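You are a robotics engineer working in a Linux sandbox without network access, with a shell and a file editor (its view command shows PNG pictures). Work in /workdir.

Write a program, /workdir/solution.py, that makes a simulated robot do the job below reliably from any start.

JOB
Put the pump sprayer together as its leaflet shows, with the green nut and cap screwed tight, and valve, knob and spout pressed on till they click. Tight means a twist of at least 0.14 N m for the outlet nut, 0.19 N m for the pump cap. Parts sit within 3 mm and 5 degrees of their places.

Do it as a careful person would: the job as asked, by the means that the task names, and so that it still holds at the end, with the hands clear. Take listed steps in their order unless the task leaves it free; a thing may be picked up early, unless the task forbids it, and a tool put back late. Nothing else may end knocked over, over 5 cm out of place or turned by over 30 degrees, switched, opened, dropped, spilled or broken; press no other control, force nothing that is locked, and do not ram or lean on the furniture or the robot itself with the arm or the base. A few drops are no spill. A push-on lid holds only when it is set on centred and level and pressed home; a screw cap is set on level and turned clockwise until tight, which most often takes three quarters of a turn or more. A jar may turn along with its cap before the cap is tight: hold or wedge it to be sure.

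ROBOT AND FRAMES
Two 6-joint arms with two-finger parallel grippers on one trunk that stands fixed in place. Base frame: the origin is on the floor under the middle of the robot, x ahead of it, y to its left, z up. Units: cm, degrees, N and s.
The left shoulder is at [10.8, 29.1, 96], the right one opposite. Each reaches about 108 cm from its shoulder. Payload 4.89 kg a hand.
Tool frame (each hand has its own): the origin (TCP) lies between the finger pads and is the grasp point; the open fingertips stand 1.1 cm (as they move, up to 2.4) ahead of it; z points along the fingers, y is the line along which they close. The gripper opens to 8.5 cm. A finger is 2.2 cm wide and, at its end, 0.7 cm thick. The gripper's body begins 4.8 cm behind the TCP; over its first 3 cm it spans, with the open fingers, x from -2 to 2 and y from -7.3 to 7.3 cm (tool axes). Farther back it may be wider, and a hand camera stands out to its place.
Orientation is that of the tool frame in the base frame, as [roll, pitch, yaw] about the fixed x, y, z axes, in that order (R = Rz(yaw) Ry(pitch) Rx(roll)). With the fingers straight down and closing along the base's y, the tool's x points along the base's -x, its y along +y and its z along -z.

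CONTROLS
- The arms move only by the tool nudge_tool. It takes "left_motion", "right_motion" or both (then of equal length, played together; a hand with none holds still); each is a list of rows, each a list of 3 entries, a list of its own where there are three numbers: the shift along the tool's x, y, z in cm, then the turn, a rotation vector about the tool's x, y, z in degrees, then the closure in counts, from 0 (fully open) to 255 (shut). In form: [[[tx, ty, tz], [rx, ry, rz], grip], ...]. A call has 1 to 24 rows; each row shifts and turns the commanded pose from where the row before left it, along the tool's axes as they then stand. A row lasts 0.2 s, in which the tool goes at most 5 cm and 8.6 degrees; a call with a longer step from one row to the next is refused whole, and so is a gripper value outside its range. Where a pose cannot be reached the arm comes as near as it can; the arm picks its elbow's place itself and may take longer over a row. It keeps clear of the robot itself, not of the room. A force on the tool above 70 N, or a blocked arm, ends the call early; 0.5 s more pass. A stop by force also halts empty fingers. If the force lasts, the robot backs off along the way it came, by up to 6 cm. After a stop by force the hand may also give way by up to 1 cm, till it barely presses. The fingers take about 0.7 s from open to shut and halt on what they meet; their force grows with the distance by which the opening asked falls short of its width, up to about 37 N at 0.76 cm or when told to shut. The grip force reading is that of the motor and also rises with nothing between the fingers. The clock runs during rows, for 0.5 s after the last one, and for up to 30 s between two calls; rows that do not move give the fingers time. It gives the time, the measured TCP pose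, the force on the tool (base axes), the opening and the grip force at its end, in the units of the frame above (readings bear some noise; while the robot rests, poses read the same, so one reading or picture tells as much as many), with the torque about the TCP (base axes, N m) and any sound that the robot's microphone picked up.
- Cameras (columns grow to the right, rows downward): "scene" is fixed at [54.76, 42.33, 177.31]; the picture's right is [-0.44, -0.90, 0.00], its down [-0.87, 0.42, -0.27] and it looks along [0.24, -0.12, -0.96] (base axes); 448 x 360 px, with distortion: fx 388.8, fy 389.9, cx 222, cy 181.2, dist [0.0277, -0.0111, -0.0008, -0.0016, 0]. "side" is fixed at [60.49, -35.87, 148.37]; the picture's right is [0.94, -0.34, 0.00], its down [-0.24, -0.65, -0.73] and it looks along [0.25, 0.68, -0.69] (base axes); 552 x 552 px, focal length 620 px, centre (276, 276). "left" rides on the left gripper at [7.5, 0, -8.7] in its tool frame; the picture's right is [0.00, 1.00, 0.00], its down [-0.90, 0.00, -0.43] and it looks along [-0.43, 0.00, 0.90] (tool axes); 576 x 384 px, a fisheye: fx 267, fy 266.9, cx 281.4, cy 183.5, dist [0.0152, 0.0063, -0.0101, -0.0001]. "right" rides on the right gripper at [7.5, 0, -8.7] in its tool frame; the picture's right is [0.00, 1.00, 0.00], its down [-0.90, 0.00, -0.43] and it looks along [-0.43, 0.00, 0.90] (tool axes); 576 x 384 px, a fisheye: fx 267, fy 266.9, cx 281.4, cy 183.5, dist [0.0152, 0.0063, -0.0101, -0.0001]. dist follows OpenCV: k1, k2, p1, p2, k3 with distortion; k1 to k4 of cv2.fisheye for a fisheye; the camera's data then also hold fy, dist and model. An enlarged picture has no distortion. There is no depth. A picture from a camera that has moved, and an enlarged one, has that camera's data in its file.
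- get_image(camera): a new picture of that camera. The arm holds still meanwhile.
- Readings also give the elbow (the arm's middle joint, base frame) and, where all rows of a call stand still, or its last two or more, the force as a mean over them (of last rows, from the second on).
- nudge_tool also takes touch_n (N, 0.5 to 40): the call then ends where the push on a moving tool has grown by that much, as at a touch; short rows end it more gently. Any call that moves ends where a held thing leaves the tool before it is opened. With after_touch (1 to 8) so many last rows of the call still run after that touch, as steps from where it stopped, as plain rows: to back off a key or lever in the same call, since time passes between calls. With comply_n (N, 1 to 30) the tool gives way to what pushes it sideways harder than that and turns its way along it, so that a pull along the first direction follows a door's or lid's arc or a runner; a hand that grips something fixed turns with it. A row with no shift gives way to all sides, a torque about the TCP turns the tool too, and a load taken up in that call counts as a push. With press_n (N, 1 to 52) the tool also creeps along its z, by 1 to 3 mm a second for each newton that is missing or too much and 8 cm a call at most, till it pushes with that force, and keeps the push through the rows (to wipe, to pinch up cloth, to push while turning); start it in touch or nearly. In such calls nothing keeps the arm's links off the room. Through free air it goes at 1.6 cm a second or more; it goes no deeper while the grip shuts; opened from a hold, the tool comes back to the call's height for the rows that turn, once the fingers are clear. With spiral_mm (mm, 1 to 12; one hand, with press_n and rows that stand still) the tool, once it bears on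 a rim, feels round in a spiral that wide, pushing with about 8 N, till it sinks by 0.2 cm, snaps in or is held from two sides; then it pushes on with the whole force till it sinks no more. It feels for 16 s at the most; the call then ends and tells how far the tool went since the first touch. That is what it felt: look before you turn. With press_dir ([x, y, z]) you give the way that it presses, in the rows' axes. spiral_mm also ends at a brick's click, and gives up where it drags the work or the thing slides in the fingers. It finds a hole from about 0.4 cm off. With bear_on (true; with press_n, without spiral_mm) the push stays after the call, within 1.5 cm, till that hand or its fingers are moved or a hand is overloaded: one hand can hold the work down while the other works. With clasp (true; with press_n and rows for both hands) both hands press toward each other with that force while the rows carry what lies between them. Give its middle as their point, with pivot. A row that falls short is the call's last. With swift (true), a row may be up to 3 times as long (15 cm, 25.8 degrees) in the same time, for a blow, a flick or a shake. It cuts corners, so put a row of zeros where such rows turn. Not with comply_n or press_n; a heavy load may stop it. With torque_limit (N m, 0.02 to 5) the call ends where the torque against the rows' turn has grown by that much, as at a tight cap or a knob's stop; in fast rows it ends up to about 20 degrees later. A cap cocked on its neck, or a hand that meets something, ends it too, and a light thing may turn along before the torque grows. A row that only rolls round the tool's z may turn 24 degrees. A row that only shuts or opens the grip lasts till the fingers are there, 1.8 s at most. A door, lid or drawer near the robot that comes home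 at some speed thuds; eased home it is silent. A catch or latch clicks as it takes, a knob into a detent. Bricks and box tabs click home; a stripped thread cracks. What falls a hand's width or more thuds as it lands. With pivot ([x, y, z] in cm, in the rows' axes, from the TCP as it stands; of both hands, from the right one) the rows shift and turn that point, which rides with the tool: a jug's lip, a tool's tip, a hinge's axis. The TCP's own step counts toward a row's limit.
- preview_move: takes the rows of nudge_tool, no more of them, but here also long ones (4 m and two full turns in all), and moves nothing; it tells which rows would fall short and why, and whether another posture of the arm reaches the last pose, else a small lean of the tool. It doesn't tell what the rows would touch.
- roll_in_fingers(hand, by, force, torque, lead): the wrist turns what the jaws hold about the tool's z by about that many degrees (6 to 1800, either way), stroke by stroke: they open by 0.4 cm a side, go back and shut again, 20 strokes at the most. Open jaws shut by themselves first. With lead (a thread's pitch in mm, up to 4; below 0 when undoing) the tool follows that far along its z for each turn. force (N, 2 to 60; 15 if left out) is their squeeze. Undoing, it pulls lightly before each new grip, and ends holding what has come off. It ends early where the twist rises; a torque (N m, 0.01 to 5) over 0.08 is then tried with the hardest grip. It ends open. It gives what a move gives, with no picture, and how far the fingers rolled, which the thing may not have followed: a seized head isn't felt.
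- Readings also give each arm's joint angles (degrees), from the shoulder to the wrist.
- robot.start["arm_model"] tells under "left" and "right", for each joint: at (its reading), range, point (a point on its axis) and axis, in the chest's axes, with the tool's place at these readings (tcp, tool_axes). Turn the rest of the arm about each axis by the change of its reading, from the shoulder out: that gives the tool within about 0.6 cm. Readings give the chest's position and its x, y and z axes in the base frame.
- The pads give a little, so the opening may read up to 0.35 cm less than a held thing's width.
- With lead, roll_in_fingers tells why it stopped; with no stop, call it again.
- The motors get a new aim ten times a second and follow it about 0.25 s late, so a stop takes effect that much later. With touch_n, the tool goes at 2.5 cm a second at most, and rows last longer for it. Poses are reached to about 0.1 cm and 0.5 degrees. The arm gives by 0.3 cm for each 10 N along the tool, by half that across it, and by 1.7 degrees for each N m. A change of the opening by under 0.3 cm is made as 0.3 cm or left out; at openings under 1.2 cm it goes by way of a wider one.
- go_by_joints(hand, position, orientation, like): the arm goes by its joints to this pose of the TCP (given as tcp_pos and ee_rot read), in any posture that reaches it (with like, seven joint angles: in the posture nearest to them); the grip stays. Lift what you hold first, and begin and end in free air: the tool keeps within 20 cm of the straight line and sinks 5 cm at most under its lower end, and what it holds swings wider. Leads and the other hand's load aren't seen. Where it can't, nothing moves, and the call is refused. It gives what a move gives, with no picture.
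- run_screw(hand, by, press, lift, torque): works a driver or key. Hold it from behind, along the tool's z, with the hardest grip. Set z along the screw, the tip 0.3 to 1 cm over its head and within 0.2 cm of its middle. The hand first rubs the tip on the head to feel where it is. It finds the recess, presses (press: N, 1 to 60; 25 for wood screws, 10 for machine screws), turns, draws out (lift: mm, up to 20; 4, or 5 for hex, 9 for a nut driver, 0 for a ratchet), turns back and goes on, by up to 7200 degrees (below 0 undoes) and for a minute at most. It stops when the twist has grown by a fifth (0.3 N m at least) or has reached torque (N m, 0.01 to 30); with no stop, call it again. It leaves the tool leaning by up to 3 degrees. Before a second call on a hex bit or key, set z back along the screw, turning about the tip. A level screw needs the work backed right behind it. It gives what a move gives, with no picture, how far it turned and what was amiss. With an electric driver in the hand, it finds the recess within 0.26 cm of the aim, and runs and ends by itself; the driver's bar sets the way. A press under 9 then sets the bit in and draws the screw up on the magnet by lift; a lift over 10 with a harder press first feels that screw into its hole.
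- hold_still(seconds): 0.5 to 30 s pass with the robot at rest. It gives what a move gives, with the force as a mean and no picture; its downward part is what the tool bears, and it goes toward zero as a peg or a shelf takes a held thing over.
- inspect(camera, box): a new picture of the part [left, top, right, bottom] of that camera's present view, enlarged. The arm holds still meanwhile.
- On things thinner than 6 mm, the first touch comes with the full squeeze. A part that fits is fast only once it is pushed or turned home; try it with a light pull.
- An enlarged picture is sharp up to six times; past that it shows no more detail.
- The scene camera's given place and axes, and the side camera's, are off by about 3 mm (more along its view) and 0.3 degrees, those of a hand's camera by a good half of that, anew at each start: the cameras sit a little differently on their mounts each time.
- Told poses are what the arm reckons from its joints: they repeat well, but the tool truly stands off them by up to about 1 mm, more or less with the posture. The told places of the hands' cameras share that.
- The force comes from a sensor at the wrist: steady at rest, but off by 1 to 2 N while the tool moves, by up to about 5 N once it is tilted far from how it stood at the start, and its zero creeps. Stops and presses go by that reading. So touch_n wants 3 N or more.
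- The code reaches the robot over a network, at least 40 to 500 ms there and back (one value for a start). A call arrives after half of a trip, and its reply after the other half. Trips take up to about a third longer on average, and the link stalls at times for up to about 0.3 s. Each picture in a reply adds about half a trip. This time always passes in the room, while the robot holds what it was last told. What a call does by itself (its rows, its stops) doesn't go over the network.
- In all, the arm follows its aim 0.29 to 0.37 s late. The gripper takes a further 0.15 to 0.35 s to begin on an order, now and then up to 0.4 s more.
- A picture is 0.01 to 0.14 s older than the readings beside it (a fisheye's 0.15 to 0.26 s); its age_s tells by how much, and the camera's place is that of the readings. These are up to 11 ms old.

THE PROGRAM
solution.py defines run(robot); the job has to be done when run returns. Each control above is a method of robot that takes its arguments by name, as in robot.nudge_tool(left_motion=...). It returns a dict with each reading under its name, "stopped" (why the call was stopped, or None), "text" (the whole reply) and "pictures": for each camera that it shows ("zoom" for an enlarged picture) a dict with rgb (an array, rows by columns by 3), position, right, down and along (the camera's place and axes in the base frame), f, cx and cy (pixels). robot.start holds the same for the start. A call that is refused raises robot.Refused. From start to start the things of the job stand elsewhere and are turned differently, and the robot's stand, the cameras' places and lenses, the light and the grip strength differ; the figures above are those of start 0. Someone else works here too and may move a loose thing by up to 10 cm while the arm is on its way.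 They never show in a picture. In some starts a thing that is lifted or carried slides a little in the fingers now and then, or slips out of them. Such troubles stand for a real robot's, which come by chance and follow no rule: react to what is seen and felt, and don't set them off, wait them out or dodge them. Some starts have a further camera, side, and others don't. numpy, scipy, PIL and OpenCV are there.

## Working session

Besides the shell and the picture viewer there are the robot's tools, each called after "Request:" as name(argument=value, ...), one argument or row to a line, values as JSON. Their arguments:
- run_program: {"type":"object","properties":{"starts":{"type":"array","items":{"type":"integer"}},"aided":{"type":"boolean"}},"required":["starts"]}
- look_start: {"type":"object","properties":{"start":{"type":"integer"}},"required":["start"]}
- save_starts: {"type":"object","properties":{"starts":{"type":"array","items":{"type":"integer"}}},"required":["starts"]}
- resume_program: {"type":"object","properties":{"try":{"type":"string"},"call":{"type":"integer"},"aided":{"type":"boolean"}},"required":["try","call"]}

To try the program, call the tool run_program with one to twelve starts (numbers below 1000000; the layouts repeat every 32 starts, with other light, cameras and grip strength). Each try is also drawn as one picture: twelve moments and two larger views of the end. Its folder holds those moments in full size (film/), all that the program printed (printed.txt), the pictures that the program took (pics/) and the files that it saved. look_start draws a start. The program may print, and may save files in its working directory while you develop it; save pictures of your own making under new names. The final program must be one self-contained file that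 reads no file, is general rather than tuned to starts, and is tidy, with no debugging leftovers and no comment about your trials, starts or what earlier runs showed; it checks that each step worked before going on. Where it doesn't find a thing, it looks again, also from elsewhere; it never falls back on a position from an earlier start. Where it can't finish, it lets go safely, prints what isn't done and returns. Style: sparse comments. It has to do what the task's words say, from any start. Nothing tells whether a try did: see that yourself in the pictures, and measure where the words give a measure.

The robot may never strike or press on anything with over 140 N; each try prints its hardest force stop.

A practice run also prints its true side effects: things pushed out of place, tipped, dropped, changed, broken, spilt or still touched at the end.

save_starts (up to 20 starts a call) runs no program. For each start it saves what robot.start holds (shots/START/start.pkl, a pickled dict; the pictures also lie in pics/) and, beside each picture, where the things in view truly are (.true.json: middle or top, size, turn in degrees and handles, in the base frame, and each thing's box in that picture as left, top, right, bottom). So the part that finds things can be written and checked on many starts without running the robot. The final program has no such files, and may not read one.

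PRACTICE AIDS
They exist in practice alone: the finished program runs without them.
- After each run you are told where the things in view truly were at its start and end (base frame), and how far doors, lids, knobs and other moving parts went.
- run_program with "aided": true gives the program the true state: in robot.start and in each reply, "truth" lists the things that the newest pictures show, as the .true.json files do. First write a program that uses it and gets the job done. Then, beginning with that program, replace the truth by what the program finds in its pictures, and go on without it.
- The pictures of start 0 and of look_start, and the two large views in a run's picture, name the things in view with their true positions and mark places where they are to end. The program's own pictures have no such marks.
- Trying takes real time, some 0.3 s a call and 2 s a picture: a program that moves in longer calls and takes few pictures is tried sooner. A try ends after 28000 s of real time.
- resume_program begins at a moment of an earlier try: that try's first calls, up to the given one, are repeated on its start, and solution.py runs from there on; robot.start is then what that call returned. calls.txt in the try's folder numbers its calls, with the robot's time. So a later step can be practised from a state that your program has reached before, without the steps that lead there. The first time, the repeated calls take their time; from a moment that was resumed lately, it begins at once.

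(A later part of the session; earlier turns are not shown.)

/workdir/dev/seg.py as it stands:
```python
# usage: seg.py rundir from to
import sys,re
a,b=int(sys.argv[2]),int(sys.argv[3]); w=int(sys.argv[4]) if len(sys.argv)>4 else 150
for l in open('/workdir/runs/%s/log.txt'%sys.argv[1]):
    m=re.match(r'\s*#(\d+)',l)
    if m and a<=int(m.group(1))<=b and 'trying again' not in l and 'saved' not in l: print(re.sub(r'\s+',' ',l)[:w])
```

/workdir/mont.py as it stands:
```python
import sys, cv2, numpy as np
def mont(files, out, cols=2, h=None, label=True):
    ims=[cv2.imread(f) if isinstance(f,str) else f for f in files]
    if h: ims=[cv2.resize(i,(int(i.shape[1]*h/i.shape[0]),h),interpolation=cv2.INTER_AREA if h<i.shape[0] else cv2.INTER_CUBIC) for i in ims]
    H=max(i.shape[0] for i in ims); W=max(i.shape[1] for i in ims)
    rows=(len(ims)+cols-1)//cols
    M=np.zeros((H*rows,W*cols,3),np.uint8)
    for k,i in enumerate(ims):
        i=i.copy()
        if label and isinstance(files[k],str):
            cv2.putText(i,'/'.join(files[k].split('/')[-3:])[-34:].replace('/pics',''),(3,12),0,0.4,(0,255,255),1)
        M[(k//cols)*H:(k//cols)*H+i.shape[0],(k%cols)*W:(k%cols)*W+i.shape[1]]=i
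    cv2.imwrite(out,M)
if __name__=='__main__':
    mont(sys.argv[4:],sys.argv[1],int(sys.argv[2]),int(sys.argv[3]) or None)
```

View /workdir/tmp/m.png

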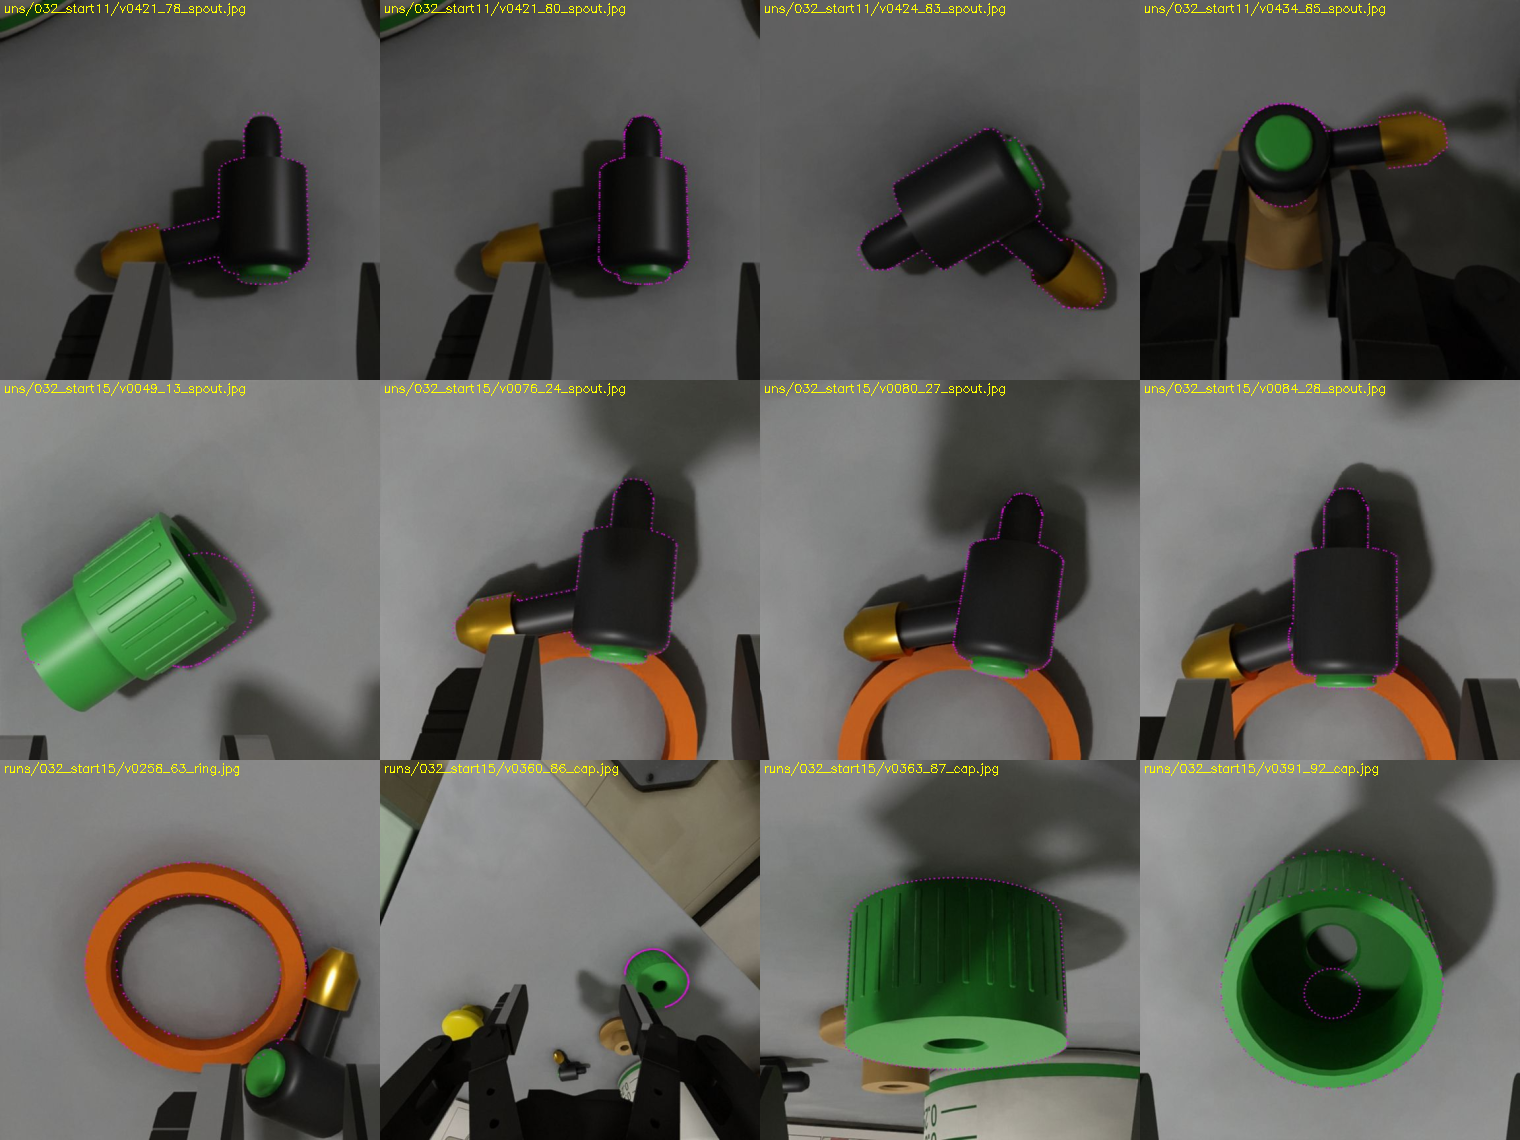

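```bash
cd /workdir && ls runs/032_start12/v02[2-5]*.jpg | tr '\n' ' '; python3 mont.py tmp/m.png 4 380 runs/032_start0/v0442_84_spout.jpg runs/032_start0/v0445_85_spout.jpg runs/032_start0/v0475_94_spout.jpg runs/032_start10/v0463_87_spout.jpg $(ls runs/032_start12/v02[2-5]*.jpg | grep -v "tank\|valve" | head -12)
```

```text
runs/032_start12/v0227_46_tank.jpg runs/032_start12/v0227_47_valve.jpg runs/032_start12/v0230_48_spout.jpg runs/032_start12/v0230_49_spout.jpg runs/032_start12/v0230_50_spout.jpg runs/032_start12/v0232_51_ring.jpg runs/032_start12/v0236_52_ring.jpg runs/032_start12/v0246_53_ring.jpg runs/032_start12/v0250_54_ring.jpg 
```

View /workdir/tmp/m.png

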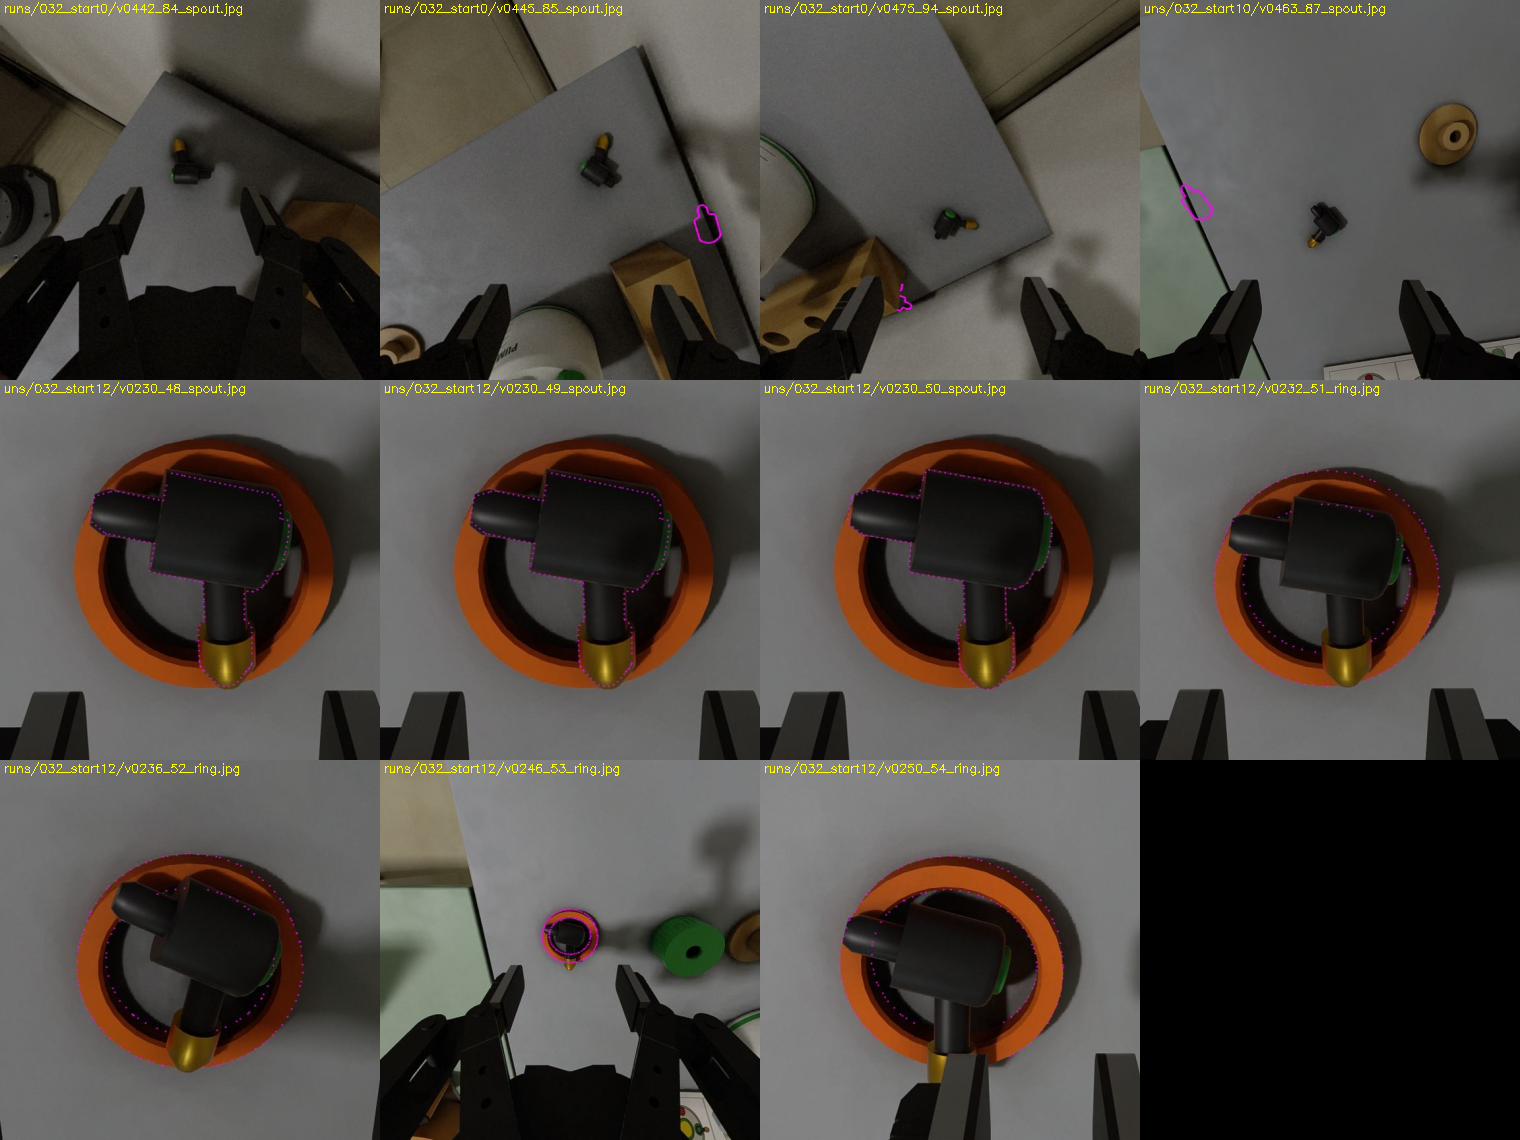

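```bash
cd /workdir && python3 dev/seg.py 032_start12 227 254 150; grep "survey cpu" runs/032_start*/log.txt | cut -c1-330; cat dev/dbg.py | head -30; ls dev tmp | head -80
```

```text
#227 t378 fit v0227_46_tank 0.82 d [ 0.07 -0.02 -0. ] r [ 0. -0. -0.4] 
#227 t378 VERIFY v0227_47_valve 0.89 d [ 0.01 -0. -0.05] r [ 0.2 -0.1 -0.2] 
#227 t378 done valve cpu 9 truth@227 [92.6, 30.3, 84.4] tilt 0 yaw -157.0 truth@227 [89.0, 34.4, 78.5] tilt 0 yaw 74.0 
#227 t378 PRINT The valve is in place. 
#227 t378 plan ring 11.03 clamp tilt 0 roll -15 cpu 0.8 
#227 t378 PRINT STUDY ring 
#230 t383 fit v0230_48_spout 0.45 d [-0.02 0.01 0. ] r [-0. 0. 0.] 
#230 t383 fit v0230_49_spout 0.46 d [-0.02 0.01 0. ] r [ -0. -0. -180.] 
#230 t383 FREE 14s v0230_50_spout 0.50 d [-0.22 0.08 0.53] r [-5.1 0. 0.6] 
#232 t399 fit v0232_51_ring 0.76 d [-0.02 -0.03 -0. ] r [ 0. 0. -0.] 
#232 t399 plan ring 10.85 clamp tilt 0 roll -15 cpu 0.8 
#232 t399 plan ring 2.28 mount tilt 0 roll 1 cpu 0.1 
#232 t399 plan spout 12.19 clamp tilt 0 roll 54 cpu 3.8 
#232 t399 plan ring 10.85 clamp tilt 0 roll -15 cpu 0.8 
#232 t399 plan ring 10.85 clamp tilt 0 roll -15 cpu 0.8 
#232 t399 PRINT MAKE ROOM ring None cpu 6 
#236 t409 fit v0236_52_ring 0.74 d [-0.02 -0.01 0.01] r [ 0. 0. -0.] 
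#236 t409 take ring [81.83 7.06 72.41] tilt 0 truth@236 [81.8, 7.1, 72.4] tilt 0 yaw -59.0 
#240 t417 took ring 2.74 5.620062059609667 39.7 [-0.5 1. -1.1] 
#241 t419 lower from [-29.92 8.01 5.55] truth@241 [72.1, 4.9, 78.0] tilt 0 yaw -47.0 
 #242 t422 nudge_tool: row 15 (left hand): touch 
#242 t422 lowered to [-29.91 7.96 0.03] [-0.1 1.4 0. ] 
#244 t425 PRINT FIND ring 
#246 t426 SEARCH 2.6s v0246_53_ring 0.60 d [0. 0. 0.] r [0. 0. 0.] 
#246 t426 found [72.08 4.85 72.4 ] [0. 0. 1.] truth@246 [72.1, 4.9, 72.4] tilt 0 yaw -48.0 cpu 2.6 
#246 t426 plan ring 2.33 mount tilt 0 roll -19 cpu 0.1 
#250 t433 fit v0250_54_ring 0.74 d [0.04 0.03 0.01] r [ 0. -0.1 -0. ] 
#250 t433 take ring [72.13 4.88 72.41] tilt 0 truth@250 [72.1, 4.9, 72.4] tilt 0 yaw -48.0 
 #252 t436 nudge_tool: row 6 (left hand): touch 
#253 t437 TROUBLE the fingers met something on their way to the ring < run mount bring fetch pick_up take 
#253 t437 free_hand None 
runs/032_start0/log.txt:#11 t4 survey cpu 72 {'tank': [0.1, 0.5], 'block': True, 'rest': True, 'cap': [0.2, 0.6], 'knob': [0.1, 0.5], 'ring': [0.4, 0.3], 'nut': [0.2, 0.6], 'valve': [0.1, 0.4], 'barrel': [0.0, 0.4], 'spout': [0.2, 0.5]}
runs/032_start10/log.txt:#11 t4 survey cpu 26 {'tank': [0.0, -0.5], 'block': True, 'rest': True, 'cap': [0.0, -0.6], 'knob': [0.0, -0.6], 'ring': [0.1, -0.6], 'nut': [0.1, -0.7], 'valve': [0.0, -0.4], 'barrel': [0.1, -0.6], 'spout': [0.0, -0.7]}
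runs/032_start11/log.txt:#11 t4 survey cpu 84 {'tank': [-0.1, 0.4], 'block': [0.0, 0.4], 'rest': [-0.0, 0.3], 'cap': [-0.1, 0.3], 'knob': [-0.1, 0.4], 'ring': [-0.1, 0.4], 'nut': [-0.1, 0.4], 'valve': [-0.1, 0.4], 'barrel': [0.0, 0.3], 'spout': [0.0, 0.4]}
runs/032_start12/log.txt:#11 t4 survey cpu 26 {'tank': [-0.1, -0.2], 'block': [-0.0, -0.2], 'rest': True, 'cap': [-0.0, -0.2], 'knob': [-0.1, -0.2], 'ring': [0.0, -0.2], 'nut': [-0.0, -0.3], 'valve': [-0.0, -0.1], 'barrel': [-0.0, -0.2], 'spout': [0.2, -0.3]}
runs/032_start14/log.txt:#11 t4 survey cpu 23 {'tank': [-0.2, 0.3], 'block': True, 'rest': [-0.1, 0.3], 'cap': [-0.2, 0.2], 'knob': [-0.2, 0.2], 'ring': [-0.1, 0.3], 'nut': [-0.2, 0.3], 'valve': [-0.1, 0.3], 'barrel': [-0.2, 0.2], 'spout': [-0.2, 0.2]}
runs/032_start15/log.txt:#11 t4 survey cpu 71 {'tank': [0.4, -0.1], 'block': [0.5, -0.2], 'rest': [0.5, -0.1], 'cap': [0.5, -0.0], 'knob': [0.4, -0.1], 'ring': [0.5, -0.1], 'nut': [0.4, -0.0], 'valve': [0.5, -0.1], 'barrel': [0.5, -0.2], 'spout': [10.9, -14.2]}
runs/032_start4/log.txt:#11 t4 survey cpu 22 {'tank': [0.3, -0.4], 'block': True, 'rest': True, 'cap': [0.2, -0.5], 'knob': [0.3, -0.6], 'ring': [0.2, -0.5], 'nut': [0.3, -0.6], 'valve': [0.3, -0.7], 'barrel': [0.4, -0.5], 'spout': [0.2, -0.6]}
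runs/032_start8/log.txt:#11 t4 survey cpu 24 {'tank': [0.2, 0.2], 'block': [0.2, 0.2], 'rest': True, 'cap': [0.2, 0.1], 'knob': [0.3, 0.1], 'ring': [0.3, 0.0], 'nut': [0.2, 0.0], 'valve': [0.3, 0.1], 'barrel': [0.2, 0.1], 'spout': [0.2, 0.1]}
def draw(view, items, scale=1):
    im=np.clip(view.rgb[...,::-1],0,255).astype(np.uint8)
    im=cv2.resize(im,None,fx=scale,fy=scale,interpolation=cv2.INTER_CUBIC) if scale!=1 else im.copy()
    for shape,pose in items:
        if pose is None: continue
        for p in outline(view,shape,pose,300).pixels:
            p=(p+.5)*scale-.5
            cv2.circle(im,(int(p[0]*16),int(p[1]*16)),9 if im.shape[0]<900 else 24,(255,0,255),-1,cv2.LINE_AA,4)
    return im
dev:
dbg.py
e0.py
e1.py
gather.py
hooks.py
lib.py
meas.py
pano.py
seg.py
state.py
sum.py
util.py
x0.py

tmp:
a.png
a0.png
a1.py
a10.py
a2.py
a3.py
a4.py
a5.py
a6.py
a7.py
a8.png
a8.py
a9.py
b.png
b1.py
d1.py
e1.py
e2.py
ed.py
m.png
m1.png
o1
o2
r1.sh
s1.py
s2.py
s3.py
src_031
state.py
t.py
tankpar.pkl
```

```bash
cd /workdir && ls tmp/o1 tmp/o2 | head -20; cat tmp/s3.py | head -40; cat dev/pano.py | head -30; nproc; ls runs | awk -F_ '{print $1}' | sort | uniq -c | tail -14; ls runs/032_start4/pics | head -24
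```

```text
tmp/o1
tmp/o2
exec(open('/workdir/dev/lib.py').read()); exec(open('/workdir/dev/pano.py').read())
ims=[]
for i,n,c in ((3,'block',(86,47,76)),(1,'block',(78,47,76)),(2,'barrel',(65.4,63.2,78)),(8,'tank',(81,44,80))):
    p,T,rob=pano(i); v=View(p); v.robot=rob; sc=Scene(); t=time.time()
    ok=sc.find_table(v); w=sc.white(v); v=View(p,w); v.robot=rob
    v.things=sc.shape(('table',))
    if n!='tank': print(np.round(sc.blobs(v,n),1))
    f=sc.search(v,n); print(i,f.score,versus(n,f.pose,T))
    u=v.project(np.array(c,float)).astype(int); sl=np.s_[max(0,u[1]-150):u[1]+150,max(0,u[0]-150):u[0]+150]
    ims.append(draw(v,[(SHAPES[n],f.pose)])[sl]); ims.append(cv2.cvtColor((cue_map('wood',v.rgb)*255).astype(np.uint8),cv2.COLOR_GRAY2BGR)[sl] if n=='block' else np.clip(v.rgb[sl][...,::-1]*1.5,0,255).astype(np.uint8))
mont(ims,'tmp/a.png',4,400)
class R: pass
def pano(i):
    d=pickle.load(open(glob.glob(f'/workdir/runs/00[78]_start{i}/survey.pkl')[0],'rb'))
    T={t['name'].split()[-1] if 'carton' not in t['name'] else 'carton':t for r in [d['start']]+d['tiles'] for t in r.get('truth',[])}
    tiles=[r['pictures']['zoom'] for r in d['tiles']]
    rob=Shape()
    for side,rd in zip(('left','right'),d['readings']):
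        r=R(); r.start=d['start']; a=Arm(r,side); a.reading=rd; rob.add(a.shape())
    return stitch([tiles[k] for k in (4,1,3,5,7,0,2,6,8)]),T,rob
def versus(name,pose,T):
    if pose is None: return 'NONE'
    if name not in T: return 'nt'
    t=T[name]; c=np.array(t['centre'],float)
    if name=='tank':
        c=c-3*level(t['yaw']); return '%.1f/%.0f'%(norm((pose[:3,3]-c)[:2]),wrap(heading(pose[:3,0])-t['yaw']))
    e=norm((apply(pose,SHAPES[name].middle)-c)[:2])
    if name=='block': return '%.1f/%.0f'%(e,wrap(heading(pose[:3,0])-t['yaw']))
    tl=np.radians(t['tilt']); y=np.radians(t['yaw']); a=np.array([np.sin(y)*np.sin(tl),-np.cos(y)*np.sin(tl),np.cos(tl)])
    if name=='valve': a=np.cross(Z,a)
    return '%.1f/%.0f'%(e,angle(a,pose[:3,2]))
2
      1 019
      1 020
      1 021
      1 022
      1 023
      1 024
      1 025
      1 026
      1 027
      1 028
      1 029
      4 030
     12 031
      8 032
000_left.json
000_left.png
000_right.json
000_right.png
000_scene.json
000_scene.png
000_side.json
000_side.png
003_zoom.json
003_zoom.png
004_zoom.json
004_zoom.png
005_zoom.json
005_zoom.png
006_zoom.json
006_zoom.png
008_zoom.json
008_zoom.png
009_zoom.json
009_zoom.png
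010_zoom.json
010_zoom.png
011_zoom.json
011_zoom.png
```

```bash
cd /workdir && cat runs/03[012]_start*/log.txt | grep " took " | awk '{k=$4" "$6; d=$5-$6; if(!(k in n)){lo[k]=d;hi[k]=d}; n[k]++; if(d<lo[k])lo[k]=d; if(d>hi[k])hi[k]=d} END{for(k in n) if(n[k]>1||length(k)<12) print k,n[k],lo[k],hi[k]}' | sort; python3 dev/seg.py 032_start15 1035 1145 130 | grep -v "_tank\|_block\|_rest\|fit v" | head -50
```

```text
barrel 4.08 16 -0.15 -0.02
cap 5.18 35 -0.16 0.03
knob 4.18 100 -0.15 0.02
nut 2.46 23 -0.15 0.04
nut 2.9 28 -0.15 0.02
plunger 1.2 15 -0.01 0.01
ring 0.9 22 -0.14 -0.02
spout 2.08 45 -0.01 0.2
spout 4.0 2 -0.29 -0.27
tube 1.7 24 -0.04 -0.01
valve 2.5 48 -0.06 0
valve 3.2 1 0 0
#1035 t1743 FREE 12s v1035_93_spout 0.17 d [-0.25 2.77 1.9 ] r [ 33.6 -98.1 10.8] 
#1035 t1743 PRINT FIND spout 
#1037 t1756 SEARCH 0.1s v1037_94_spout none 
#1040 t1760 SEARCH 12.6s v1040_95_spout 0.14 d [0. 0. 0.] r [0. 0. 0.] 
#1051 t1781 SEARCH 47.1s v1051_96_spout 0.67 d [0. 0. 0.] r [0. 0. 0.] 
#1051 t1781 found [70.64 33.03 84.55] [-0.15 -0.16 -0.98] truth@1051 [75.2, 22.3, 72.9] tilt 90 yaw 52.0 cpu 60.3 
#1051 t1781 plan spout 12.36 clamp tilt 10 roll 70 cpu 3.5 
#1051 t1781 PRINT STUDY spout 
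#1055 t1821 FREE 15s v1055_99_spout 0.78 d [-1.02 0.25 1.24] r [-62.8 155.9 -38.3] 
#1055 t1821 plan spout 12.23 clamp tilt 15 roll 88 cpu 3.7 
#1055 t1821 PRINT MAKE ROOM spout None cpu 0 
#1059 t1843 plan spout 13.55 clamp tilt 55 roll 53 cpu 3.9 
#1059 t1843 PRINT MAKE ROOM spout None cpu 0 
#1063 t1852 FREE 19s v1063_03_spout 0.40 d [0.1 2.11 0.09] r [-55.7 106.9 18.4] 
#1063 t1852 PRINT FIND spout 
#1065 t1874 SEARCH 14.9s v1065_04_spout 0.51 d [0. 0. 0.] r [0. 0. 0.] 
#1068 t1892 SEARCH 0.1s v1068_05_spout none 
#1078 t1898 SEARCH 58.0s v1078_06_spout 0.68 d [0. 0. 0.] r [0. 0. 0.] 
#1078 t1898 found [70.65 33.04 84.56] [-0.14 -0.17 -0.97] truth@1078 [75.2, 22.3, 72.9] tilt 90 yaw 52.0 cpu 73.5 
#1078 t1898 plan spout 12.38 clamp tilt 10 roll 70 cpu 3.6 
#1078 t1898 PRINT MAKE ROOM spout None cpu 0 
#1083 t1950 FREE 12s v1083_09_spout 0.52 d [-0.03 0.08 -0.06] r [ 13.7 169.8 -37.1] 
#1083 t1950 PRINT FIND spout 
#1085 t1964 SEARCH 1.3s v1085_10_spout 0.68 d [0. 0. 0.] r [0. 0. 0.] 
#1085 t1964 found [75.16 22.4 72.85] [ 0.78 -0.63 -0. ] truth@1085 [75.2, 22.3, 72.9] tilt 90 yaw 52.0 cpu 1.3 
#1085 t1964 plan spout 4.44 lie tilt 17 roll 28 cpu 3.1 
#1089 t1974 take spout [75.18 22.37 72.85] tilt 90 truth@1089 [75.2, 22.3, 72.9] tilt 90 yaw 52.0 
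#1093 t1980 took spout 2.08 2.08 29.5 [ 0.1 -0.5 -1.7] 
#1097 t1984 lower from [ -9.65 -21.89 3.28] truth@1097 [64.4, 10.5, 75.1] tilt 90 yaw 30.0 
 #1098 t1986 nudge_tool: row 7 (left hand): touch 
#1098 t1986 lowered to [ -9.7 -21.92 1.06] [ 1.4 -0.6 1.1] 
#1100 t1989 plan spout 4.59 up tilt 46 roll 20 cpu 0.2 
#1103 t1992 take spout [64.34 10.56 72.85] tilt 90 truth@1103 [64.4, 10.4, 72.9] tilt 90 yaw 30.0 
#1107 t1998 took spout 2.08 2.08 30.0 [-0.2 -1.7 -1.8] 
#1113 t2008 lower from [ -4.54 -11.35 2.82] truth@1113 [67.8, 23.1, 76.9] tilt 4 yaw 120.0 
 #1114 t2010 nudge_tool: row 4 (left hand): touch 
#1114 t2010 lowered to [ -4.51 -11.4 1.66] [1.2 0.3 0. ] 
#1116 t2013 plan spout 3.75 mount tilt 0 roll -125 cpu 0.0 
#1119 t2017 plan spout 5.68 up tilt 45 roll -64 cpu 0.1 
#1122 t2024 take spout [68.27 23.36 75.06] tilt 0 truth@1122 [68.2, 23.4, 75.1] tilt 0 yaw 141.0 
#1126 t2031 took spout 2.08 2.08 30.0 [ 1.2 -0.1 0.1] 
#1132 t2037 lower from [ -4.55 -11.26 2.72] truth@1132 [68.7, 23.9, 76.7] tilt 15 yaw 148.0 
#1133 t2038 lowered to [ -4.5 -11.24 1.43] [0.9 0.4 3.1] 
#1135 t2041 plan spout 4.88 up tilt 45 roll -63 cpu 0.1 
#1138 t2043 take spout [68.65 23.79 75.07] tilt 0 truth@1138 [68.6, 23.8, 75.1] tilt 0 yaw 154.0 
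#1142 t2050 took spout 2.28 2.08 30.3 [ 1. -0.3 -1. ] 
#1145 t2053 PRINT Not mounted: DEV LIMIT 
```

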